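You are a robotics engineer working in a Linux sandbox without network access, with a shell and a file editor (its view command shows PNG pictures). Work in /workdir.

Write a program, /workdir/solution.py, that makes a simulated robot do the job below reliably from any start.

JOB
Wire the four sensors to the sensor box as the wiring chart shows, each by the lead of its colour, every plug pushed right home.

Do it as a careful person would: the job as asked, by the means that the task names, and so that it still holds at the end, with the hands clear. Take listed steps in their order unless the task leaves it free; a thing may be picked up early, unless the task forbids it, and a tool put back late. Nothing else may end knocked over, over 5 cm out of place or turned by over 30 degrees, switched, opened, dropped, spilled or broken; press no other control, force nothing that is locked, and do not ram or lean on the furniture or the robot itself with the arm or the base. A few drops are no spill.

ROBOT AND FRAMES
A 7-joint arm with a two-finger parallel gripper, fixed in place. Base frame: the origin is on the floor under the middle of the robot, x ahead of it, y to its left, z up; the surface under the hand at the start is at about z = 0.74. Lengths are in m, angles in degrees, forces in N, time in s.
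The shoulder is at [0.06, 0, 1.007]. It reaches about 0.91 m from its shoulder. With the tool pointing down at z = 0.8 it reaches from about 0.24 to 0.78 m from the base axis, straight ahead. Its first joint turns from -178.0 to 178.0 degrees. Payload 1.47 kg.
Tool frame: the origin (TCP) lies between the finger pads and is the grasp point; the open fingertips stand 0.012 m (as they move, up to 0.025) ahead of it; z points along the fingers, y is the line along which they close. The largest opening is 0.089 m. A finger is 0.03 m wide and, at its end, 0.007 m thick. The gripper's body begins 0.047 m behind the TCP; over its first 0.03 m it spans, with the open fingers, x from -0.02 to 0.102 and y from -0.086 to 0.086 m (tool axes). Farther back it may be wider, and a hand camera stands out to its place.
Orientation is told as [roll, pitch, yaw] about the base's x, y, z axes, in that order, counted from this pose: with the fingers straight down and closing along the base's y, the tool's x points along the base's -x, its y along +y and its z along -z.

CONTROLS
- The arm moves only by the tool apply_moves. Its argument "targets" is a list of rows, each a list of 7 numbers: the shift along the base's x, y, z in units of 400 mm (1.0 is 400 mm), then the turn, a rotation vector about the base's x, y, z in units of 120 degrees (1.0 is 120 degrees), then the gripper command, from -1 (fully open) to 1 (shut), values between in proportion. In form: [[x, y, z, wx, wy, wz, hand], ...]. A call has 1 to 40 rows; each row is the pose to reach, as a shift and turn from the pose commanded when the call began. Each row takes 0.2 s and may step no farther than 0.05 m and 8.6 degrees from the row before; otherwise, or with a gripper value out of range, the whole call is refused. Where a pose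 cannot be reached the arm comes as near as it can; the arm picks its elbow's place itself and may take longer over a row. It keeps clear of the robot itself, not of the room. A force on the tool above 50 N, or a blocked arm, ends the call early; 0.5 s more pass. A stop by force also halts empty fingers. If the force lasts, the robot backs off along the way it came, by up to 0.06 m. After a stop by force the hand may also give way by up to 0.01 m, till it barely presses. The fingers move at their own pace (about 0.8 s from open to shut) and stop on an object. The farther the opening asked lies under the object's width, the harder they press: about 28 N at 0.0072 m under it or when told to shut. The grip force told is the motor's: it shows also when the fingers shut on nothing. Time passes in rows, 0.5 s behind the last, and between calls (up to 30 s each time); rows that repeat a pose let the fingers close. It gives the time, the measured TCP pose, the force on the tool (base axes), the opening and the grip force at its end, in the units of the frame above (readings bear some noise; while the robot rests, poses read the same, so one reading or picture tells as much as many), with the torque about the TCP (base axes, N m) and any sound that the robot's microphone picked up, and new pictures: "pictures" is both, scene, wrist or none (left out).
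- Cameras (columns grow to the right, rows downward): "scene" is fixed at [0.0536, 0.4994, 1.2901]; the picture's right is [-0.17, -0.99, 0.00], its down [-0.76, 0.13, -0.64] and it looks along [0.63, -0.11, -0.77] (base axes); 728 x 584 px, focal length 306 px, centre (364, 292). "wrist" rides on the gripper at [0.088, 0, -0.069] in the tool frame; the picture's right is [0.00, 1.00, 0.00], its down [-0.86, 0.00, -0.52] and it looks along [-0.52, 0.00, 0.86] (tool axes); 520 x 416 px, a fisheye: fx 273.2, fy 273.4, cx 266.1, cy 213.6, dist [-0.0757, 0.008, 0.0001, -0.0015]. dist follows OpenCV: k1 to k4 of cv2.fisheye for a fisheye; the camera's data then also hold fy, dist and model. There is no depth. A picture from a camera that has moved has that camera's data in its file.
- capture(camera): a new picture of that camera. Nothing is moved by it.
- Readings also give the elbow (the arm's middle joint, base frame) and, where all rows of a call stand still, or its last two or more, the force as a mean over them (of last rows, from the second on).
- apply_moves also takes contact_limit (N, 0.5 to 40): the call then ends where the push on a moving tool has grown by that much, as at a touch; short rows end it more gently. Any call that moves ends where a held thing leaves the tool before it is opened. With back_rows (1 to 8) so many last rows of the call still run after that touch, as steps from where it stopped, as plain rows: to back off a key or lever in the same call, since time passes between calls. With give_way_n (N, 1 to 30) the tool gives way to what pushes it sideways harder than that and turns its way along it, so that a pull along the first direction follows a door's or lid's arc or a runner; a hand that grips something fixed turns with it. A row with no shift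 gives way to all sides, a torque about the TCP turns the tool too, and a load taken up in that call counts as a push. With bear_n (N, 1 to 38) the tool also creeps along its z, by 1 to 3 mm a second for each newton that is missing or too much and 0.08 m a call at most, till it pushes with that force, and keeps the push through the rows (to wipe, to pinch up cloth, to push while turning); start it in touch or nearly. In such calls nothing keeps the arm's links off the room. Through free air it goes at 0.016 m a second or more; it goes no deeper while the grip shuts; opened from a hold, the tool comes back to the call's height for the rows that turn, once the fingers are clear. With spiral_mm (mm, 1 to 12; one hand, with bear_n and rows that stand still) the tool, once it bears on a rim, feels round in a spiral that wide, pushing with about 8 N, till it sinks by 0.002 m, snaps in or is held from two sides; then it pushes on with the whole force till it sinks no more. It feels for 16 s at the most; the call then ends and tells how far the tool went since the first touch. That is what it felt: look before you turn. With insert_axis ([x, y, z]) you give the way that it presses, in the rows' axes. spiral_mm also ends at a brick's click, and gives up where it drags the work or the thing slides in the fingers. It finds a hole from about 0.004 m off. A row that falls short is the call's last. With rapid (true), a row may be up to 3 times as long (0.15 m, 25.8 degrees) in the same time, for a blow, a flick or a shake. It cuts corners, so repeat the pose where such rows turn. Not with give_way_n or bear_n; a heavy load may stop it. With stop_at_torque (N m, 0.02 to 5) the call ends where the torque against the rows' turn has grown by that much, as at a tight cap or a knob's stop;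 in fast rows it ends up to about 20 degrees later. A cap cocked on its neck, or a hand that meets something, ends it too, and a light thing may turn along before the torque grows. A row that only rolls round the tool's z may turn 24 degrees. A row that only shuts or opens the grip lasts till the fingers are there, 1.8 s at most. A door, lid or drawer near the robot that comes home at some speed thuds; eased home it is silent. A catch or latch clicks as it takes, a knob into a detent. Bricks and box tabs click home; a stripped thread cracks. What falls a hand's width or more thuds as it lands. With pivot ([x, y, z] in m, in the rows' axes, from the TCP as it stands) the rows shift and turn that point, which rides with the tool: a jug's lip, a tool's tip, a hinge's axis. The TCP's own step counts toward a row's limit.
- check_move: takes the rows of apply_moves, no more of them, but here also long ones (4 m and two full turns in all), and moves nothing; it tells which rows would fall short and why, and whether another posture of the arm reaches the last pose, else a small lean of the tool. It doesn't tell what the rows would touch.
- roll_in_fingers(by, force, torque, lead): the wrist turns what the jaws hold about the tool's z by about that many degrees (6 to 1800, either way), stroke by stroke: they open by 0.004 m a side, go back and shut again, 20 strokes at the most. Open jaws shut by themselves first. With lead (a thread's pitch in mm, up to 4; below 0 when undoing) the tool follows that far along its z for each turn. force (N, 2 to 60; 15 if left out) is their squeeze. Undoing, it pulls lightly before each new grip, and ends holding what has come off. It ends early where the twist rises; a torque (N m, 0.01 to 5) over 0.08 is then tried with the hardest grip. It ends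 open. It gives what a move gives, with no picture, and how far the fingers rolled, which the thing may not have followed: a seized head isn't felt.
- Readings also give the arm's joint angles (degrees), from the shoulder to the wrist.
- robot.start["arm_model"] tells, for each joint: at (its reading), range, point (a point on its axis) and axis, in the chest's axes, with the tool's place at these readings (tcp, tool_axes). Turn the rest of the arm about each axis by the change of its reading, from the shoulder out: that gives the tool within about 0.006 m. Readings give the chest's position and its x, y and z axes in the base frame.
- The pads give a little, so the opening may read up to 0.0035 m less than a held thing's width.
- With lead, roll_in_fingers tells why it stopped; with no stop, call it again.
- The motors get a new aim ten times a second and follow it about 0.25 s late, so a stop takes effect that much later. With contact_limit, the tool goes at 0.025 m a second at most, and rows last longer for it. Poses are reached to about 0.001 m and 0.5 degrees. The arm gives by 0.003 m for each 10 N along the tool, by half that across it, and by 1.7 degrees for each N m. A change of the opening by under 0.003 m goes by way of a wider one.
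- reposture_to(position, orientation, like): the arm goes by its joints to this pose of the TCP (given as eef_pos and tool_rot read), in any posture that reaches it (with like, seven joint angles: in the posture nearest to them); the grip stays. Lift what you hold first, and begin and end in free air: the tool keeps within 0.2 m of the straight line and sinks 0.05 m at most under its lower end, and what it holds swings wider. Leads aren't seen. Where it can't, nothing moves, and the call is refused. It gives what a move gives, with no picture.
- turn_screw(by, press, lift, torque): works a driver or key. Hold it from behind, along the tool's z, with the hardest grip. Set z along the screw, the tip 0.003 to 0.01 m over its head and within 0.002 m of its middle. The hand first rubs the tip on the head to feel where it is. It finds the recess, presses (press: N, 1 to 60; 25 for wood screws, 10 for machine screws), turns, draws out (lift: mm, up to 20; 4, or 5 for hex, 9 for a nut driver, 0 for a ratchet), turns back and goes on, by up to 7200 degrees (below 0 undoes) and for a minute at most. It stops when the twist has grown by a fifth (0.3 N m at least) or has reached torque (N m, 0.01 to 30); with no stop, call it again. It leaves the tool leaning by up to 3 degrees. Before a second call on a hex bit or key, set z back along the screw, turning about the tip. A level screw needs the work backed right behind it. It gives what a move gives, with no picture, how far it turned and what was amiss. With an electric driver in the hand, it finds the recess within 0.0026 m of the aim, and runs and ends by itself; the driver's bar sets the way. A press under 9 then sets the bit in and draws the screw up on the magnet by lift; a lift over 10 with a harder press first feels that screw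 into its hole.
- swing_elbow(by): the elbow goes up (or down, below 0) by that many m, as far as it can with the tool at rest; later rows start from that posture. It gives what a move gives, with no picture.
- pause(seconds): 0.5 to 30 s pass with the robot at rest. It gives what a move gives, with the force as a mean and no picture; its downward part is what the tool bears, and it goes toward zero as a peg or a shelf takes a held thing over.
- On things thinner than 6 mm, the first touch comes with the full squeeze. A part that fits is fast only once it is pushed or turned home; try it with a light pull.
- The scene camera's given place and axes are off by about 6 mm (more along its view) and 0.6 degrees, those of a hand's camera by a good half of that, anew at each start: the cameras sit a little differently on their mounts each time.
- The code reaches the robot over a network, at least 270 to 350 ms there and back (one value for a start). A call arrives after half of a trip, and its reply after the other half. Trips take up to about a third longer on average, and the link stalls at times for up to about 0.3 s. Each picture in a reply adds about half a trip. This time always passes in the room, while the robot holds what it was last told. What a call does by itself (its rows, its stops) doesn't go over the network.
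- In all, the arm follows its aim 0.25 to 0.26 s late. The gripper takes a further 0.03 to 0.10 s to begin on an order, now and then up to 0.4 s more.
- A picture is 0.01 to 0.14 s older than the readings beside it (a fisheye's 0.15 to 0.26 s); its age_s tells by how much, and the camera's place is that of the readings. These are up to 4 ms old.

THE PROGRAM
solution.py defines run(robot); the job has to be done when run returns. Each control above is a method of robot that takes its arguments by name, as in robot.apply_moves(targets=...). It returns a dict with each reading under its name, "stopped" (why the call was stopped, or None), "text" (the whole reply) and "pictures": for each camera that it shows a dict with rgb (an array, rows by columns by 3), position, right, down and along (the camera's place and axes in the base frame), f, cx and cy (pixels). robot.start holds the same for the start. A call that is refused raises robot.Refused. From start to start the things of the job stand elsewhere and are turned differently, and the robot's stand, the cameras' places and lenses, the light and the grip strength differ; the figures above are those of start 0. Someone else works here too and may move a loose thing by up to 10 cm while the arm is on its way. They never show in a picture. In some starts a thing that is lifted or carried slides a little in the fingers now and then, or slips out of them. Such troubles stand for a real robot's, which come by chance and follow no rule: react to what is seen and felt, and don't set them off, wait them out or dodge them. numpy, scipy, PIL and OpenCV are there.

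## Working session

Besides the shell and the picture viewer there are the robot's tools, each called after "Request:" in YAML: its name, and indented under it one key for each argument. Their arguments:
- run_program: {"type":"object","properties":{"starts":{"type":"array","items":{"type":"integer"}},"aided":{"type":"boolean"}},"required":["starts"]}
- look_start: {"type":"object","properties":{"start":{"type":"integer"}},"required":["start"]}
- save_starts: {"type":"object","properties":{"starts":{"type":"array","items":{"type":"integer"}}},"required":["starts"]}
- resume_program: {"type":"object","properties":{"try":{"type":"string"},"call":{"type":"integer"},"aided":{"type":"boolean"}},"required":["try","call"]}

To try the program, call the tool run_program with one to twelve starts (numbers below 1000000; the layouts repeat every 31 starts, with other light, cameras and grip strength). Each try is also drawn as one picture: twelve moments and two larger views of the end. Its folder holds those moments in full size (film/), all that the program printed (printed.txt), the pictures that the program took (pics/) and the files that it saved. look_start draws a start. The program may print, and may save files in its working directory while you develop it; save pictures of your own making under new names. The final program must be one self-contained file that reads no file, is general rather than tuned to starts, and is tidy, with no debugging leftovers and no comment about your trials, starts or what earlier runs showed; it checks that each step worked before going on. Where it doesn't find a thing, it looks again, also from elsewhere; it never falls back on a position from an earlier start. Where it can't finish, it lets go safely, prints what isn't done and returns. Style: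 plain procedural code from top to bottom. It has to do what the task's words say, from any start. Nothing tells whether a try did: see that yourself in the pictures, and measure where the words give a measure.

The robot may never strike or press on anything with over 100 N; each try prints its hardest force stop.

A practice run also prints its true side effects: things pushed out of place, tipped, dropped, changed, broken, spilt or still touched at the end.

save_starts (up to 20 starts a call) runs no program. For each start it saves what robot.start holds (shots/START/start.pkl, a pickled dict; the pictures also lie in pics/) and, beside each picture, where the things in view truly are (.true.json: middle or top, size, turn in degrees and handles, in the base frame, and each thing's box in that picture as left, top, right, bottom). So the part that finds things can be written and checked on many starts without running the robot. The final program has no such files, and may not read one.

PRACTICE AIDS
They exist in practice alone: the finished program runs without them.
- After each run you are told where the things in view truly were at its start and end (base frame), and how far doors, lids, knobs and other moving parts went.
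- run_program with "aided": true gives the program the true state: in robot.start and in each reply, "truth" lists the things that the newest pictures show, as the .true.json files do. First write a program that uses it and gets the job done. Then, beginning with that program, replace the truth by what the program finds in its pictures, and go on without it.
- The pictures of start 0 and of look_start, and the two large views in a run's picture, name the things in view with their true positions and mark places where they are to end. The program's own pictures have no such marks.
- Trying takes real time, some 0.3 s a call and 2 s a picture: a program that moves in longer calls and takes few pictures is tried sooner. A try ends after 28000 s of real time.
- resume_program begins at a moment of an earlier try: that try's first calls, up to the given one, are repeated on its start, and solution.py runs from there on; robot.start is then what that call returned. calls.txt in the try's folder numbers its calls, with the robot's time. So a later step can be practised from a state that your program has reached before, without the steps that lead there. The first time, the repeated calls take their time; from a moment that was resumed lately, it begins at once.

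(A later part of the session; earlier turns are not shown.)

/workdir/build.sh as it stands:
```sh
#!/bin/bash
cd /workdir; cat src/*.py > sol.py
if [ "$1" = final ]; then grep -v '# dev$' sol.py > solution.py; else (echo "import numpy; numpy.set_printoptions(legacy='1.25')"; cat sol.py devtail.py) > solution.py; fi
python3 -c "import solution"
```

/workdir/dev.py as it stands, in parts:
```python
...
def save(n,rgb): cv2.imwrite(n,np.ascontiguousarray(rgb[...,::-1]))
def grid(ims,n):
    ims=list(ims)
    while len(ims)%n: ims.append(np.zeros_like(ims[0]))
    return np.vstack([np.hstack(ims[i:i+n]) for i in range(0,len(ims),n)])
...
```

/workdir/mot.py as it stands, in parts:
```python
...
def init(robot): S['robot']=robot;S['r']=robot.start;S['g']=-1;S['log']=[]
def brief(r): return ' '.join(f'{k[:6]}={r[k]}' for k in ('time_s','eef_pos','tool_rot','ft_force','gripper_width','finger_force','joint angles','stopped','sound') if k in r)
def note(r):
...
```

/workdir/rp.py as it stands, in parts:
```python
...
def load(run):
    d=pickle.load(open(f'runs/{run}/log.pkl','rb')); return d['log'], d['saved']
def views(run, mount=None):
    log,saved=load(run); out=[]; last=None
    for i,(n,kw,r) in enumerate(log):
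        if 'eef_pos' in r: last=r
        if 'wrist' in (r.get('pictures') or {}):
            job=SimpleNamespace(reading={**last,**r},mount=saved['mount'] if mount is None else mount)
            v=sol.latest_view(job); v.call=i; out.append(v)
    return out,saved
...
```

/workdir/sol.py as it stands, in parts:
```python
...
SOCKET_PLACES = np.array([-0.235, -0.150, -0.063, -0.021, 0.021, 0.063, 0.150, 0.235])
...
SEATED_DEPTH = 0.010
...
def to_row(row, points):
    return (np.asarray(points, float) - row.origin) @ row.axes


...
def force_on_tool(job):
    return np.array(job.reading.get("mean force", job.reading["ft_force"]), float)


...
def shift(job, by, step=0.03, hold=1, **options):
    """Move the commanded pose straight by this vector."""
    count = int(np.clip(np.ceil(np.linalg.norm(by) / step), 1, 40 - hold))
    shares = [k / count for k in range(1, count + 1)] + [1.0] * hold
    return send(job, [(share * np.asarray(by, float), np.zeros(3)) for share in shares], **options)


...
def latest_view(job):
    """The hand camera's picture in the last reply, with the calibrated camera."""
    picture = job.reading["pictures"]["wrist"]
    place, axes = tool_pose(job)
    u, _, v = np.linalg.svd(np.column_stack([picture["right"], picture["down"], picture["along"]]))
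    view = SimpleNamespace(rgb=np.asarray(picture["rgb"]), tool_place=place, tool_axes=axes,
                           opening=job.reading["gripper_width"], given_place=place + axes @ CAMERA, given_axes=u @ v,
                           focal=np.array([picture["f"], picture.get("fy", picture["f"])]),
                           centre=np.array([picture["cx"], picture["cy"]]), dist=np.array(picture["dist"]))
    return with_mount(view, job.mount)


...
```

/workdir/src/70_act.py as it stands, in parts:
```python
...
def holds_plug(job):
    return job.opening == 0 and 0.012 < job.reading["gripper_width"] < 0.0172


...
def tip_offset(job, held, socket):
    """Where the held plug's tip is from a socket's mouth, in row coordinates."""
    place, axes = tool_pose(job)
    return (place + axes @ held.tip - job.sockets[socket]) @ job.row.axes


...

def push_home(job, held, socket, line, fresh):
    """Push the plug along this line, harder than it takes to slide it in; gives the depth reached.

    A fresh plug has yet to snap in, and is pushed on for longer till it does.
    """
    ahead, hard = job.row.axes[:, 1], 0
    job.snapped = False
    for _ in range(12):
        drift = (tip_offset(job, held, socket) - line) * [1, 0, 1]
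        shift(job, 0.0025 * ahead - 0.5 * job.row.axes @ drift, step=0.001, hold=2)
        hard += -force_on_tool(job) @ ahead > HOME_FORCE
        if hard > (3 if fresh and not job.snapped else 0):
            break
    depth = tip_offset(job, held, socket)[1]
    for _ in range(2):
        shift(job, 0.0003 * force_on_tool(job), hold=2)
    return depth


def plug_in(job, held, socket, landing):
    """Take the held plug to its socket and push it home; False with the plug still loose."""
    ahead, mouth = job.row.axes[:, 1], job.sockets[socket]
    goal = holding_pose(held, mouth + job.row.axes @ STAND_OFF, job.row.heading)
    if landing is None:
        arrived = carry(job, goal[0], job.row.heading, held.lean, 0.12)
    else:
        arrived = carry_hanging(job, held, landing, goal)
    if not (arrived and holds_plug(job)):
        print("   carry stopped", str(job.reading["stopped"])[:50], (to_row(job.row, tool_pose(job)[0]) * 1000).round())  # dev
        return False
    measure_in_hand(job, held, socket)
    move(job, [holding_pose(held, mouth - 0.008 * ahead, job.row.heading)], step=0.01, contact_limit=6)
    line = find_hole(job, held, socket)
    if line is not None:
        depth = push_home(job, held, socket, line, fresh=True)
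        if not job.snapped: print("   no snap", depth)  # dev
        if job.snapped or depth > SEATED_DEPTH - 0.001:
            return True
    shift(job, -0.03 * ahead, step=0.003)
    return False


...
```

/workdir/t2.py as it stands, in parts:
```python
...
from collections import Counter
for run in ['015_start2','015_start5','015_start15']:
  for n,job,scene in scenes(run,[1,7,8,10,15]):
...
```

Request:
run_program:
  starts: [16,17,18,19,20,21,22,23]

```text
start 16: the program ran to its end; ended at 1272 s after 502 calls; force stops 0; side effects: none; picture: runs/016_start16/film.png
truly, at the start (base frame, m): green lead middle [0.678, 0.24, 0.743]; green plug middle [0.566, 0.286, 0.747], turned -113.0 degrees; green plug middle [0.582, 0.329, 0.747], turned 70.0 degrees; yellow lead middle [0.643, 0.139, 0.743]; yellow plug middle [0.521, 0.178, 0.747], turned 66.0 degrees; yellow plug middle [0.543, 0.218, 0.747], turned 63.0 degrees; purple lead middle [0.276, 0.401, 0.743]; purple plug middle [0.362, 0.307, 0.747], turned 54.0 degrees; purple plug middle [0.39, 0.344, 0.747], turned 55.0 degrees; orange lead middle [0.396, 0.505, 0.743]; orange plug middle [0.459, 0.393, 0.747], turned 42.0 degrees; orange plug middle [0.494, 0.422, 0.747], turned 40.0 degrees
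truly, at the end (base frame, m): green lead middle [0.395, 0.398, 0.76]; green plug middle [0.384, 0.561, 0.78], turned -42.0 degrees; green plug middle [0.565, 0.38, 0.78], turned -41.0 degrees; yellow lead middle [0.389, 0.382, 0.759]; yellow plug middle [0.444, 0.501, 0.78], turned -43.0 degrees; yellow plug middle [0.505, 0.439, 0.779], turned -33.0 degrees; purple lead middle [0.573, 0.226, 0.784]; purple plug middle [0.656, 0.288, 0.78], turned 127.0 degrees; purple plug middle [0.595, 0.35, 0.78], turned 136.0 degrees; orange lead middle [0.56, 0.264, 0.768]; orange plug middle [0.716, 0.228, 0.78], turned 91.0 degrees; orange plug middle [0.535, 0.409, 0.78], turned 145.0 degrees; blue case middle [0.785, 0.042, 0.748], turned -42.0 degrees; orange case middle [0.87, 0.127, 0.748], turned -49.0 degrees
truly, parts that move: brown mailer left inner wall turns from 90 (shut) to 0 (open) degrees: -0 at the start, -0 to -0 on the way, -0 at the end; brown mailer left wall top turns from 90 (shut) to 0 (open) degrees: -0 at the start, -0 to -0 on the way, -0 at the end
0 orange TRAY [-38. -85.   6.] -95 0.0 
1 orange BOX 2 [  -7. -106.    7.] 48 0.0 
2 green DOOR [ 64. -93.   7.] 114 0.0 
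3 green BOX 3 [-139. -156.   11.] -43 0.1 
   peck 0 2.2
4 purple AIR [ -45. -208.    6.] -82 0.0 
5 purple BOX 4 [  48. -131.    5.] 42 5.6 R
   no hole [ 0.1 -6.9 -3.7]
   aside [ 16. -15.   0.] 0
6 purple BOX 4 [ 33. -46.  16.] 26 5.1 R
   no snap 0.013543971415449416
7 press [5] [(4.2, 0.07)]
   width 0.0001
8 purple BOX 4 [ 50. -13.   4.] 12 3.4 R
9 yellow BOX 1 [  99. -168.    7.] 114 6.1 R
   carry stopped stopped in row 9: the force on the tool changed by [ 136. -120.  224.]
   aside [-118.  -70.    0.] 0
   held back
10 yellow BOX 1 [  86. -159.   18.] 113 5.4 
11 yellow FLOW [-165.  -23.    7.] 1 1.0 
12 press [0, 1, 2, 3, 4, 5, 6, 7] []
   press 6 2.3 False
13 All four sensors are wired to the box.
[-0.2, -0.7, -0.5, -0.7, 0.1, 0.7, -1.1, -0.3] 0.55
cpu 74

start 17: the program ran to its end; ended at 967 s after 362 calls; force stops 0; side effects: none; picture: runs/016_start17/film.png
truly, at the start (base frame, m): green lead middle [0.557, 0.258, 0.743]; green plug middle [0.438, 0.307, 0.747], turned -125.0 degrees; green plug middle [0.463, 0.346, 0.747], turned 59.0 degrees; yellow lead middle [0.5, 0.159, 0.743]; yellow plug middle [0.394, 0.231, 0.747], turned 50.0 degrees; yellow plug middle [0.426, 0.264, 0.747], turned 46.0 degrees; purple lead middle [0.226, 0.379, 0.743]; purple plug middle [0.314, 0.286, 0.747], turned 55.0 degrees; purple plug middle [0.342, 0.323, 0.747], turned 56.0 degrees; orange lead middle [0.239, 0.535, 0.743]; orange plug middle [0.336, 0.452, 0.747], turned 62.0 degrees; orange plug middle [0.359, 0.492, 0.747], turned 61.0 degrees
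truly, at the end (base frame, m): green lead middle [0.291, 0.43, 0.764]; green plug middle [0.278, 0.596, 0.78], turned 120.0 degrees; green plug middle [0.458, 0.415, 0.779], turned 110.0 degrees; yellow lead middle [0.279, 0.42, 0.759]; yellow plug middle [0.338, 0.536, 0.78], turned 36.0 degrees; yellow plug middle [0.399, 0.474, 0.78], turned 129.0 degrees; purple lead middle [0.431, 0.268, 0.759]; purple plug middle [0.55, 0.324, 0.78], turned -31.0 degrees; purple plug middle [0.488, 0.385, 0.78], turned -89.0 degrees; orange lead middle [0.445, 0.28, 0.758]; orange plug middle [0.61, 0.264, 0.78], turned -78.0 degrees; orange plug middle [0.429, 0.445, 0.78], turned 134.0 degrees; blue case middle [0.679, 0.078, 0.748], turned -42.0 degrees; orange case middle [0.764, 0.163, 0.748], turned -49.0 degrees
truly, parts that move: brown mailer left inner wall turns from 90 (shut) to 0 (open) degrees: -0 at the start, -0 to -0 on the way, -0 at the end; brown mailer left wall top turns from 90 (shut) to 0 (open) degrees: -0 at the start, -0 to -0 on the way, -0 at the end
0 yellow FLOW [  78. -192.    7.] 90 0.0 
1 yellow BOX 1 [ 24. -78.   7.] -39 0.0 
2 orange TRAY [-66. -70.   7.] -75 0.0 
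   nose (0, 0, 0) [5.6 0.2 2. ]
3 orange BOX 2 [  10. -109.    7.] 52 0.0 
4 green DOOR [  57. -113.    8.] 102 0.0 
5 green BOX 3 [ -83. -146.    5.] -53 0.7 
6 purple BOX 4 [  30. -159.    6.] -81 0.0 
7 purple AIR [170. -29.   7.] -12 1.0 
8 press [0, 1, 2, 3, 4, 5, 6, 7] []
9 All four sensors are wired to the box.
[-0.3, 0.3, 0.0, 0.4, -0.3, -0.8, 0.8, 0.5] 0.58
cpu 48

start 18: the program ran to its end; ended at 1005 s after 372 calls; force stops 0; side effects: none; picture: runs/016_start18/film.png
truly, at the start (base frame, m): green lead middle [0.582, 0.172, 0.744]; green plug middle [0.472, 0.239, 0.747], turned 51.0 degrees; green plug middle [0.497, 0.267, 0.747], turned 49.0 degrees; yellow lead middle [0.587, 0.103, 0.744]; yellow plug middle [0.458, 0.102, 0.747], turned 81.0 degrees; yellow plug middle [0.468, 0.146, 0.747], turned -100.0 degrees; purple lead middle [0.226, 0.335, 0.743]; purple plug middle [0.3, 0.23, 0.747], turned 47.0 degrees; purple plug middle [0.332, 0.263, 0.747], turned 48.0 degrees; orange lead middle [0.336, 0.391, 0.743]; orange plug middle [0.413, 0.288, 0.747], turned 50.0 degrees; orange plug middle [0.444, 0.322, 0.747], turned 48.0 degrees
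truly, at the end (base frame, m): green lead middle [0.329, 0.323, 0.767]; green plug middle [0.494, 0.309, 0.78], turned -43.0 degrees; green plug middle [0.313, 0.49, 0.78], turned 139.0 degrees; yellow lead middle [0.317, 0.312, 0.759]; yellow plug middle [0.373, 0.43, 0.78], turned -41.0 degrees; yellow plug middle [0.435, 0.368, 0.78], turned -38.0 degrees; purple lead middle [0.466, 0.162, 0.76]; purple plug middle [0.585, 0.218, 0.78], turned 136.0 degrees; purple plug middle [0.524, 0.279, 0.78], turned 139.0 degrees; orange lead middle [0.481, 0.173, 0.76]; orange plug middle [0.646, 0.158, 0.78], turned -82.0 degrees; orange plug middle [0.465, 0.339, 0.78], turned 135.0 degrees; blue case middle [0.714, -0.028, 0.748], turned -42.0 degrees; orange case middle [0.799, 0.057, 0.748], turned -49.0 degrees
truly, parts that move: brown mailer left inner wall turns from 90 (shut) to 0 (open) degrees: -0 at the start, -0 to -0 on the way, -0 at the end; brown mailer left wall top turns from 90 (shut) to 0 (open) degrees: -0 at the start, -0 to -0 on the way, -0 at the end
0 yellow FLOW [ 119. -205.    8.] 126 0.0 
1 yellow BOX 1 [ 48. -89.   6.] -36 1.6 
2 orange TRAY [  4. -88.   7.] -88 0.0 
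3 orange BOX 2 [ 131. -102.    7.] 37 4.8 R
4 purple AIR [ -34. -207.    6.] -90 3.5 R
5 purple BOX 4 [ 41. -77.   5.] 29 2.1 
   peck 0 -1.2
6 green BOX 3 [126. -82.   8.] -63 0.3 
7 green DOOR [-225. -102.    7.] 48 0.0 
8 press [0, 1, 2, 3, 4, 5, 6, 7] []
9 All four sensors are wired to the box.
[-0.6, -0.2, -0.5, -0.6, -0.1, -0.2, -0.9, -0.7] 0.58
cpu 53

start 19: the program ran to its end; ended at 1507 s after 568 calls; force stops 0; side effects: none; picture: runs/016_start19/film.png
truly, at the start (base frame, m): green lead middle [0.566, 0.204, 0.743]; green plug middle [0.445, 0.247, 0.747], turned -123.0 degrees; green plug middle [0.468, 0.287, 0.747], turned 62.0 degrees; yellow lead middle [0.416, 0.169, 0.743]; yellow plug middle [0.305, 0.234, 0.747], turned 53.0 degrees; yellow plug middle [0.335, 0.269, 0.747], turned 50.0 degrees; purple lead middle [0.179, 0.463, 0.743]; purple plug middle [0.206, 0.339, 0.747], turned 24.0 degrees; purple plug middle [0.249, 0.354, 0.747], turned 27.0 degrees; orange lead middle [0.179, 0.541, 0.745]; orange plug middle [0.24, 0.429, 0.748], turned 22.0 degrees; orange plug middle [0.282, 0.462, 0.747], turned 41.0 degrees; blue case middle [0.643, 0.042, 0.748], turned -42.0 degrees
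truly, at the end (base frame, m): green lead middle [0.275, 0.388, 0.76]; green plug middle [0.243, 0.561, 0.78], turned -40.0 degrees; green plug middle [0.424, 0.38, 0.78], turned 134.0 degrees; yellow lead middle [0.271, 0.364, 0.773]; yellow plug middle [0.303, 0.501, 0.78], turned -41.0 degrees; yellow plug middle [0.364, 0.439, 0.78], turned 138.0 degrees; purple lead middle [0.387, 0.248, 0.764]; purple plug middle [0.515, 0.288, 0.78], turned -45.0 degrees; purple plug middle [0.453, 0.35, 0.78], turned -46.0 degrees; orange lead middle [0.414, 0.243, 0.76]; orange plug middle [0.575, 0.228, 0.78], turned -46.0 degrees; orange plug middle [0.394, 0.409, 0.78], turned 135.0 degrees; blue case middle [0.643, 0.042, 0.748], turned -42.0 degrees; orange case middle [0.728, 0.127, 0.748], turned -49.0 degrees
truly, parts that move: brown mailer left inner wall turns from 90 (shut) to 0 (open) degrees: -0 at the start, -0 to -0 on the way, -0 at the end; brown mailer left wall top turns from 90 (shut) to 0 (open) degrees: -0 at the start, -0 to -0 on the way, -0 at the end
0 green DOOR [ 104. -102.    7.] 105 0.0 
1 green BOX 3 [-43. -68.   5.] -25 0.0 
2 orange TRAY [-118. -114.    6.] -93 1.5 
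   short 0.0042
3 orange BOX 2 [-111.  -57.    6.] -93 4.9 R
   no nose 0.0146
   no hole [-0.1 -3.2 -4. ]
   aside [-57. -15.   0.] -50
4 orange BOX 2 [-55. -42.   6.] -30 0.0 
5 orange TRAY [ 139. -108.    5.] -41 3.4 R
6 yellow FLOW [   7. -185.    7.] 90 2.5 
   peck 0 -1.2
7 yellow BOX 1 [-47. -99.   5.] -42 0.0 
8 cable purple [-121. -146.    6.] 0.017 0.9
   aside [ 96. -32.   0.] 0
   held back
9 press [1, 2] [(-3.5, 0.62), (3.6, 0.07)]
   press 1 2.5 False
   width 0.0002
10 yellow BOX 1 [ 65. -91.   4.] -47 2.9 R
11 cable purple [-135. -221.    4.] 0.155 5.2
   aside [86. 30.  0.] 0
   held back
12 purple BOX 4 [  10. -142.    6.] -69 2.3 
   short 0.0048
13 cable purple [ -76. -174.    8.] 0.037 8.9
   aside [111.  69.   0.] 0
   held back
14 purple BOX 4 [ 45. -92.  22.] -45 0.4 
15 purple AIR [172. -19.   6.] -14 1.0 
16 press [0, 1, 2, 3, 4, 5, 6, 7] []
17 All four sensors are wired to the box.
[-1.0, -1.3, -0.6, -0.1, -1.1, -1.1, -0.4, -0.3] 0.52
cpu 89

start 20: the program ran to its end; ended at 1084 s after 410 calls; force stops 0; side effects: none; picture: runs/016_start20/film.png
truly, at the start (base frame, m): green lead middle [0.694, 0.113, 0.745]; green plug middle [0.631, 0.224, 0.747], turned 21.0 degrees; green plug middle [0.678, 0.242, 0.747], turned 13.0 degrees; yellow lead middle [0.706, 0.085, 0.745]; yellow plug middle [0.578, 0.111, 0.748], turned 66.0 degrees; yellow plug middle [0.601, 0.154, 0.748], turned -19.0 degrees; purple lead middle [0.303, 0.418, 0.745]; purple plug middle [0.377, 0.311, 0.748], turned -66.0 degrees; purple plug middle [0.399, 0.34, 0.748], turned 16.0 degrees; orange lead middle [0.396, 0.354, 0.743]; orange plug middle [0.496, 0.273, 0.747], turned -119.0 degrees; orange plug middle [0.518, 0.314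, 0.747], turned 60.0 degrees
truly, at the end (base frame, m): green lead middle [0.434, 0.361, 0.759]; green plug middle [0.419, 0.525, 0.78], turned 134.0 degrees; green plug middle [0.6, 0.344, 0.78], turned 140.0 degrees; yellow lead middle [0.422, 0.348, 0.761]; yellow plug middle [0.479, 0.465, 0.78], turned -61.0 degrees; yellow plug middle [0.541, 0.404, 0.78], turned 135.0 degrees; purple lead middle [0.574, 0.196, 0.762]; purple plug middle [0.692, 0.253, 0.78], turned 141.0 degrees; purple plug middle [0.63, 0.315, 0.78], turned 136.0 degrees; orange lead middle [0.585, 0.208, 0.766]; orange plug middle [0.752, 0.193, 0.78], turned -89.0 degrees; orange plug middle [0.571, 0.374, 0.78], turned 136.0 degrees; blue case middle [0.82, 0.007, 0.748], turned -42.0 degrees; orange case middle [0.905, 0.092, 0.748], turned -49.0 degrees
truly, parts that move: brown mailer left inner wall turns from 90 (shut) to 0 (open) degrees: -0 at the start, -0 to -0 on the way, -0 at the end; brown mailer left wall top turns from 90 (shut) to 0 (open) degrees: -0 at the start, -0 to -0 on the way, -0 at the end
0 purple AIR [ -88. -197.    5.] -91 0.8 
1 purple BOX 4 [  18. -117.    6.] 43 0.1 
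2 orange TRAY [  19. -131.    7.] -70 0.0 
3 orange BOX 2 [ -16. -139.    6.] 62 0.0 
4 cable yellow [ 196. -179.    5.] 0.027 0.5
   aside [-149.   -4.    0.] 0
5 green DOOR [ 93. -73.   7.] 67 2.9 R
6 green BOX 3 [-95. -51.   6.] -22 0.0 
7 yellow FLOW [ -38. -204.    6.] 88 0.0 
8 yellow BOX 1 [ -54. -140.    6.] -53 4.3 R
   peck 0 -2.9
9 press [0, 1, 2, 3, 4, 5, 6, 7] []
10 All four sensors are wired to the box.
[0.4, 0.7, 0.0, 0.1, -0.2, -0.5, -0.2, -0.2] 0.56
cpu 47

start 21: the program ran to its end; ended at 1198 s after 457 calls; force stops 0; side effects: none; picture: runs/016_start21/film.png
truly, at the start (base frame, m): green lead middle [0.558, 0.286, 0.743]; green plug middle [0.45, 0.356, 0.747], turned -134.0 degrees; green plug middle [0.481, 0.39, 0.747], turned 48.0 degrees; yellow lead middle [0.434, 0.32, 0.743]; yellow plug middle [0.386, 0.41, 0.747], turned 52.0 degrees; yellow plug middle [0.415, 0.446, 0.747], turned 51.0 degrees; purple lead middle [0.172, 0.57, 0.743]; purple plug middle [0.23, 0.456, 0.747], turned 39.0 degrees; purple plug middle [0.267, 0.484, 0.747], turned 40.0 degrees; orange lead middle [0.247, 0.603, 0.743]; orange plug middle [0.326, 0.503, 0.747], turned 51.0 degrees; orange plug middle [0.357, 0.537, 0.747], turned 50.0 degrees
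truly, at the end (base frame, m): green lead middle [0.297, 0.499, 0.757]; green plug middle [0.278, 0.667, 0.78], turned -42.0 degrees; green plug middle [0.459, 0.486, 0.78], turned -9.0 degrees; yellow lead middle [0.262, 0.543, 0.762]; yellow plug middle [0.338, 0.607, 0.78], turned 165.0 degrees; yellow plug middle [0.399, 0.545, 0.78], turned -17.0 degrees; purple lead middle [0.44, 0.334, 0.759]; purple plug middle [0.55, 0.395, 0.78], turned 96.0 degrees; purple plug middle [0.488, 0.456, 0.779], turned 155.0 degrees; orange lead middle [0.444, 0.35, 0.763]; orange plug middle [0.61, 0.334, 0.78], turned 157.0 degrees; orange plug middle [0.429, 0.515, 0.78], turned 125.0 degrees; blue case middle [0.679, 0.148, 0.748], turned -42.0 degrees; orange case middle [0.764, 0.233, 0.748], turned -49.0 degrees
truly, parts that move: brown mailer left inner wall turns from 90 (shut) to 0 (open) degrees: -0 at the start, -0 to -0 on the way, -0 at the end; brown mailer left wall top turns from 90 (shut) to 0 (open) degrees: -0 at the start, -0 to -0 on the way, -0 at the end
0 purple AIR [ -93. -203.    6.] -98 0.0 
1 purple BOX 4 [ -58. -111.    7.] 48 0.0 
2 green DOOR [  79. -116.    8.] 92 0.0 
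   carry stopped stopped in row 10: the force on the tool changed b [ 114. -109.  229.]
   aside [-112.  -56.    0.] 0
   held back
3 green BOX 3 [ 75. -55.   6.] 62 0.0 
4 green DOOR [-184.  -81.    4.] 40 1.3 
   no hole [-1.4 -3.3 -4.2]
   aside [  -4. -109.    0.] 0
5 green DOOR [-271. -155.    6.] 57 0.0 
6 yellow FLOW [  -9. -125.    7.] 95 0.0 
7 yellow BOX 1 [  -1. -110.    7.] -28 3.7 R
8 orange TRAY [-64. -97.   6.] -83 3.1 
9 orange BOX 2 [-37. -82.   3.] 51 2.2 
   width 0.0
10 orange BOX 2 [-43. -77.   5.] 56 5.0 
11 press [0, 1, 2, 3, 4, 5, 6, 7] []
12 All four sensors are wired to the box.
[0.3, -0.0, -0.6, -1.0, -0.9, -0.9, 0.0, -0.4] 0.57
cpu 64

start 22: the program ran to its end; ended at 1143 s after 427 calls; force stops 0; side effects: none; picture: runs/016_start22/film.png
truly, at the start (base frame, m): green lead middle [0.524, 0.25, 0.744]; green plug middle [0.483, 0.371, 0.747], turned 6.0 degrees; green plug middle [0.528, 0.379, 0.747], turned 11.0 degrees; yellow lead middle [0.524, 0.204, 0.745]; yellow plug middle [0.424, 0.279, 0.747], turned -138.0 degrees; yellow plug middle [0.454, 0.315, 0.748], turned -125.0 degrees; purple lead middle [0.265, 0.543, 0.745]; purple plug middle [0.335, 0.437, 0.747], turned -137.0 degrees; purple plug middle [0.368, 0.467, 0.747], turned -135.0 degrees; orange lead middle [0.339, 0.506, 0.743]; orange plug middle [0.409, 0.399, 0.747], turned 47.0 degrees; orange plug middle [0.443, 0.431, 0.747], turned 45.0 degrees
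truly, at the end (base frame, m): green lead middle [0.362, 0.43, 0.764]; green plug middle [0.53, 0.415, 0.78], turned 141.0 degrees; green plug middle [0.349, 0.596, 0.78], turned 140.0 degrees; yellow lead middle [0.351, 0.419, 0.757]; yellow plug middle [0.409, 0.536, 0.78], turned 130.0 degrees; yellow plug middle [0.47, 0.474, 0.78], turned 133.0 degrees; purple lead middle [0.498, 0.272, 0.758]; purple plug middle [0.621, 0.324, 0.779], turned -54.0 degrees; purple plug middle [0.559, 0.385, 0.78], turned -51.0 degrees; orange lead middle [0.515, 0.278, 0.764]; orange plug middle [0.681, 0.264, 0.78], turned 113.0 degrees; orange plug middle [0.5, 0.444, 0.779], turned 176.0 degrees; blue case middle [0.75, 0.078, 0.748], turned -42.0 degrees; orange case middle [0.834, 0.163, 0.748], turned -49.0 degrees
truly, parts that move: brown mailer left inner wall turns from 90 (shut) to 0 (open) degrees: -0 at the start, -0 to -0 on the way, -0 at the end; brown mailer left wall top turns from 90 (shut) to 0 (open) degrees: -0 at the start, -0 to -0 on the way, -0 at the end; brown mailer left outer wall turns from 90 (shut) to 0 (open) degrees: -0 at the start, -0 to -0 on the way, -0 at the end
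0 purple BOX 4 [-104.  -93.    7.] -89 2.3 
1 purple AIR [254. -65.   4.] -37 0.0 
2 orange TRAY [ -28. -114.    6.] -95 0.0 
3 orange BOX 2 [ 95. -27.   7.] 10 0.0 
4 yellow FLOW [   2. -193.    6.] 91 0.0 
5 yellow BOX 1 [-48. -91.   7.] -32 0.0 
6 cable green [ 168. -225.    2.] 0.171 5.9
   aside [11. 59.  0.] 50
7 green BOX 3 [ -38. -160.    6.] 83 0.0 
8 green DOOR [-221.  -95.    5.] 56 0.0 
9 press [0, 1, 2, 3, 4, 5, 6, 7] []
   press 3 5.1 False
   press 3 5.8 False
   press 7 2.6 False
10 All four sensors are wired to the box.
[1.3, 0.6, 0.6, 0.1, 0.5, 0.4, 0.3, 0.5] 0.58
cpu 55

start 23: the program ran to its end; ended at 1014 s after 379 calls; force stops 0; side effects: none; picture: runs/016_start23/film.png
truly, at the start (base frame, m): green lead middle [0.499, 0.219, 0.744]; green plug middle [0.402, 0.303, 0.747], turned -137.0 degrees; green plug middle [0.427, 0.322, 0.747], turned -134.0 degrees; yellow lead middle [0.467, 0.165, 0.744]; yellow plug middle [0.348, 0.205, 0.747], turned 65.0 degrees; yellow plug middle [0.357, 0.228, 0.747], turned 71.0 degrees; purple lead middle [0.251, 0.425, 0.752]; purple plug middle [0.333, 0.339, 0.747], turned -135.0 degrees; purple plug middle [0.366, 0.373, 0.747], turned 45.0 degrees; orange lead middle [0.125, 0.521, 0.743]; orange plug middle [0.232, 0.451, 0.747], turned -130.0 degrees; orange plug middle [0.25, 0.493, 0.747], turned 69.0 degrees
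truly, at the end (base frame, m): green lead middle [0.222, 0.43, 0.76]; green plug middle [0.207, 0.596, 0.78], turned 134.0 degrees; green plug middle [0.388, 0.415, 0.78], turned 73.0 degrees; yellow lead middle [0.212, 0.417, 0.76]; yellow plug middle [0.267, 0.536, 0.78], turned -43.0 degrees; yellow plug middle [0.329, 0.474, 0.78], turned -66.0 degrees; purple lead middle [0.375, 0.266, 0.765]; purple plug middle [0.479, 0.324, 0.78], turned -45.0 degrees; purple plug middle [0.418, 0.385, 0.779], turned -54.0 degrees; orange lead middle [0.374, 0.279, 0.759]; orange plug middle [0.539, 0.264, 0.78], turned -54.0 degrees; orange plug middle [0.358, 0.445, 0.78], turned 138.0 degrees; blue case middle [0.608, 0.078, 0.748], turned -42.0 degrees; orange case middle [0.693, 0.163, 0.748], turned -49.0 degrees
truly, parts that move: brown mailer left inner wall turns from 90 (shut) to 0 (open) degrees: -0 at the start, -0 to -0 on the way, -0 at the end; brown mailer left wall top turns from 90 (shut) to 0 (open) degrees: -0 at the start, -0 to -0 on the way, -0 at the end
0 orange TRAY [-101.  -74.    7.] -60 0.0 
1 orange BOX 2 [ 33. -89.   6.] 40 0.0 
2 green DOOR [ 84. -75.   8.] 84 2.2 
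3 green BOX 3 [-116.  -60.    6.] -22 0.1 
4 yellow BOX 1 [  73. -167.    8.] 131 0.0 
5 yellow FLOW [-169.  -46.    7.] 11 1.0 
6 purple AIR [  96. -210.    5.] -130 2.9 
7 purple BOX 4 [ 58. -66.   6.] 23 0.0 
8 press [0, 1, 2, 3, 4, 5, 6, 7] []
9 All four sensors are wired to the box.
[0.3, -0.3, -0.5, -0.6, -0.5, -0.2, 0.7, 0.4] 0.56
cpu 51
```

```bash
cd /workdir && cat > t.py <<'E'
from rp import *
def show(run,a,b):
    log,sv=load(run); row=sv['row']; print(run)
    for i in range(a,b):
        n,kw,r=log[i]
        if 'eef_pos' in r: print(' ',i,(sol.to_row(row,r['eef_pos'])*1000).round(1),(np.array(r.get('mean force',r['ft_force']))@row.axes).round(1),r['gripper_width'],r['finger_force'],(r.get('stopped') or '')[:17],r.get('heard') or '')
show('015_start5',160,178)
log,sv=load('016_start22'); row=sv['row']
idx=[i for i,(n,kw,r) in enumerate(log) if i>310 and 'eef_pos' in r and abs(sol.to_row(row,r['eef_pos'])[0]+0.021)<0.006 and r['gripper_width']<0.018]
for i in idx:
    r=log[i][2]; print(' ',i,(sol.to_row(row,r['eef_pos'])*1000).round(1),(np.array(r.get('mean force',r['ft_force']))@row.axes).round(1),r['gripper_width'],r['finger_force'],r.get('heard') or '')
ims=[]
for run,sock in (('016_start16',5),('016_start19',3),('016_start21',0)):
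    V,sv=views(run); log,_=load(run)
    H=[v for v in V if v.opening<0.018]
    for k,v in enumerate(H):
        p=sol.to_row(sv['row'],v.tool_place)
        if p[2]>0.08 and abs(p[0]-sol.SOCKET_PLACES[sock])<0.008:
            for w in (H[k-1],v):
                im=cv2.resize(w.rgb[140:360,170:370],None,fx=1.2,fy=1.2); im=np.clip(im*1.3,0,255).astype(np.uint8); cv2.putText(im,f'{run[4:]} {w.call}',(3,14),0,0.5,(255,255,0),1); ims.append(im)
save('v/a.png',grid(ims,6))
E
python3 t.py
```

```text
015_start5
  160 [-62.8 -28.3  62.3] [ -1.6 -11.    4.4] 0.0148 27.4  
  161 [-62.5 -24.7  62. ] [ -2.  -10.1   4.8] 0.0148 27.9  
  162 [-62.4 -23.9  62. ] [ -1.7 -15.5   7.2] 0.0148 28.4  
  163 [-62.3 -23.8  61.9] [ -2.9 -18.1   7.9] 0.0148 27.3  
  164 [-62.4 -23.9  61.9] [-0.7 -4.8 -0.4] 0.0148 28.4  
  165 [-62.4 -24.   61.8] [ 0.7 -1.1 -3.6] 0.0148 27.5  
  166 [-62.5 -24.   61.8] [-0.1 -0.1 -0.3] 0.0256 0.1  
  167 [-64.5 -27.2  75.7] [ 0.4  0.1 -0.4] 0.0256 0.0  
  168 [-65.  -27.  183.8] [1.3 0.4 0.5] 0.0256 0.0  
  169 [-63.3 -28.3 130.9] [ 0.7 -0.3  0.4] 0.0256 0.0  
  170 [-61.8 -27.3  85.4] [ 0.1  0.2 -0.2] 0.0256 0.0  
  171 [-63.1 -29.3  86.6] [ 0.8 -0.3 -0.4] 0.0256 0.0  
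  172 [-62.7 -30.2  60.7] [-0.9  0.6  0.1] 0.0256 0.2  
  173 [-62.7 -30.3  60.6] [ 0.1 -0.1  0.1] 0.0148 28.1  
  174 [-62.7 -30.2  60.7] [ 0.4 -5.2  1.9] 0.0148 28.1  
  175 [-62.6 -30.2  60.7] [  0.6 -10.1   4.1] 0.0148 27.6  
  176 [-62.6 -30.   60.6] [  0.6 -16.8   6.8] 0.0148 28.1  
  177 [-62.6 -30.1  60.5] [ 1.4 -2.6 -1.2] 0.0148 28.2  
  323 [-20.4 -29.1  61.5] [-0.4 -0.5  0.1] 0.0153 21.1 
  324 [-20.5 -29.   61.5] [-0.4 -5.5  1.4] 0.015 20.5 
  325 [-20.5 -28.8  61.2] [-0.9 -9.9  3.5] 0.015 20.8 
  326 [-21.  -28.1  61.2] [ -1.  -15.3   5.2] 0.015 20.7 
  327 [-20.8 -25.2  61.2] [ -0.5 -15.5   5.6] 0.015 20.9 
  328 [-20.8 -23.6  61.4] [ -0.6 -16.4   5.7] 0.015 21.1 
  329 [-20.8 -23.9  61.6] [-1.1 -3.8 -0.5] 0.015 20.9 
  330 [-20.8 -23.9  61.9] [-1.3 -2.5 -2.2] 0.015 21.2 
  339 [-21.2 -28.6  61.1] [ 0.2  0.  -0.1] 0.0148 21.0 
  340 [-21.2 -28.4  61. ] [ 0.4 -4.6  1.7] 0.0148 21.0 
  341 [-21.2 -28.3  60.9] [-0.  -9.7  4.2] 0.0148 20.8 
  342 [-21.2 -27.9  60.7] [  1.  -14.8   4.9] 0.0148 20.7 
  343 [-21.  -26.5  61. ] [  0.8 -15.8   4.7] 0.0148 21.2 
  344 [-21.2 -23.8  61.7] [ -0.4 -15.7   5. ] 0.0148 21.2 
  345 [-21.3 -22.4  61.9] [  0.8 -17.6   6.7] 0.0148 20.6 
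  346 [-21.4 -22.6  62. ] [ 0.6 -5.7 -0.7] 0.0148 20.8 
  347 [-21.3 -22.6  62.4] [ 0.4 -3.2 -1.8] 0.0148 20.8 
  355 [-20.8 -29.4  61.5] [ 0.2 -0.1  0.1] 0.015 21.2 
  356 [-20.8 -29.3  61.5] [ 0.1 -5.1  1.6] 0.015 20.6 
  357 [-21. -29.  61.] [  0.2 -12.    5.1] 0.015 21.3 
  358 [-21.  -28.5  60.4] [ -0.1 -15.7   6. ] 0.015 21.3 
  359 [-21.1 -27.5  60.4] [  0.2 -16.6   6.1] 0.015 20.6 
  360 [-21.  -27.7  60.8] [-0.8 -5.4 -0.5] 0.015 21.3 
  361 [-21.2 -27.7  61.7] [ 0.  -2.7 -1.8] 0.015 20.8 
```

View /workdir/v/a.png

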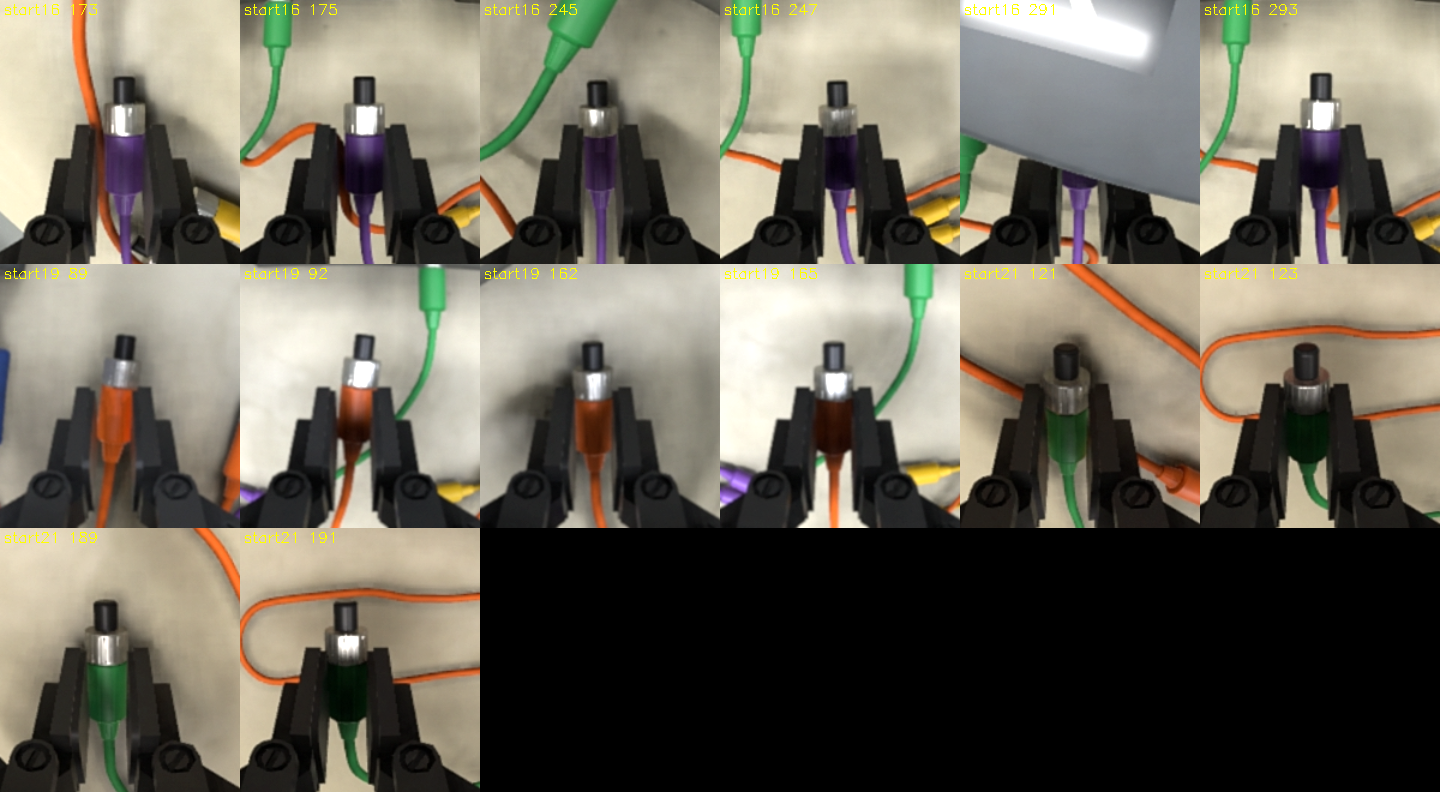

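```bash
cd /workdir && cat > t.py <<'E'
from rp import *
import glob,os
for run in sorted(glob.glob('runs/01[456]_*')):
    run=os.path.basename(run)
    log,sv=load(run); row=sv['row']
    g=[r['finger_force'] for n,kw,r in log if 'finger_force' in r and 0.013<r['gripper_width']<0.017 and r['finger_force']>5]
    out=[]
    for i,(n,kw,r) in enumerate(log):
        if 'snap' in str(r.get('heard','')):
            F=lambda k:-(np.array(log[k][2].get('mean force',log[k][2]['ft_force']))@row.axes)[1]
            D=lambda k:sol.to_row(row,log[k][2]['eef_pos'])[1]*1000
            out.append(f'{max(F(i-1),F(i-2)):.0f}>{F(i):.0f}')
    print(run[:3],run[9:],round(np.median(g),1),' '.join(out))
print(set(str(r.get('heard')) for n,kw,r in log))
E
python3 t.py
```

```text
014 0 27.9 15>14 13>12 11>11 10>11 10>11 10>11 13>11 10>13 13>12
014 1 25.9 13>15 11>10 11>10 13>11 12>10 13>12 11>15 10>10 11>12 11>12 13>13 11>14
014 3 27.9 12>10 11>10 13>11 12>10 10>10 13>10 11>13 10>11
014 4 27.9 13>10 13>10 11>10 11>10 12>10 13>10 12>10 13>11
014 6 27.9 12>10 14>13 10>11 13>10 17>18 14>12 12>10 14>13 13>10 13>12
014 7 27.9 12>10 13>11 14>13 13>11 12>10 10>10 11>10 11>10 12>10
014 8 23.9 11>10 13>10 15>11 13>9 17>17 10>10 14>10 12>10 12>10
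014 9 27.9 19>20 12>11 13>10 11>12 12>10 13>10 12>10 13>11 11>12
015 10 25.9 13>10 13>10 12>10 12>10 14>10 14>9 12>14
015 11 27.9 14>11 11>9 15>17 13>10 11>11 10>12 13>11
015 12 27.9 12>10 13>10 12>12 11>10 12>10 12>12 13>11
015 13 27.9 11>10 12>14 11>11 13>10 13>10 12>10 13>10
015 14 27.9 14>11 12>12 12>10 12>10 13>10 13>10 12>10
015 15 27.9 12>14 11>10 11>12 13>11 12>10 13>10 12>11
015 2 27.9 11>10 13>10 12>10 11>10 14>12 12>10 16>13
015 5 27.9 10>10 13>10 13>10 11>10 14>10 12>10 13>11
016 16 27.9 13>12 13>10 14>11 12>10 14>12 12>12 12>13 11>11
016 17 28.0 11>10 12>10 11>13 13>10 12>10 12>12 12>10 13>10
016 18 27.9 13>10 15>14 14>10 13>11 11>10 12>10 12>10 13>10
016 19 27.9 10>10 12>10 12>10 12>10 11>12 11>12 11>10 12>10 13>10
016 20 27.9 11>10 13>10 12>10 13>10 11>10 12>10 11>11 13>10
016 21 27.9 13>10 13>10 10>11 12>9 12>10 12>12 13>10 11>10
016 22 20.9 12>10 10>10 11>10 13>10 11>10 14>11 12>10 11>10
016 23 27.9 13>10 11>12 11>10 13>13 12>9 12>11 12>10 11>10
{'snap', 'None'}
```

```bash
cd /workdir && cp -r src src_016 && python3 - <<'E'
def edit(p,*pairs):
    s=open(p).read()
    for a,b in pairs:
        assert s.count(a)==1,(p,a)
        s=s.replace(a,b)
    open(p,'w').write(s)
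edit('src/70_act.py',
('''    depth = tip_offset(job, held, socket)[1]
    for _ in range(2):
        shift(job, 0.0003 * force_on_tool(job), hold=2)
    return depth
''','''    depth = tip_offset(job, held, socket)[1]
    unload(job)
    return depth


def resists_pull(job):
    """Whether the held plug stays where it is under a light pull."""
    stuck = not shift(job, -0.005 * job.row.axes[:, 1], step=0.0005, contact_limit=4)
    unload(job)
    return stuck and holds_plug(job)
'''),
('''def push_home(job''','''def unload(job):
    """Give way to the force on the tool."""
    for _ in range(2):
        shift(job, 0.0003 * force_on_tool(job), hold=2)


def push_home(job'''),
('''        if job.snapped or depth > SEATED_DEPTH - 0.001:
''','''        if job.snapped or (depth > SEATED_DEPTH - 0.001 and resists_pull(job)):
'''))
E
./build.sh
```

```text
(no output)
```

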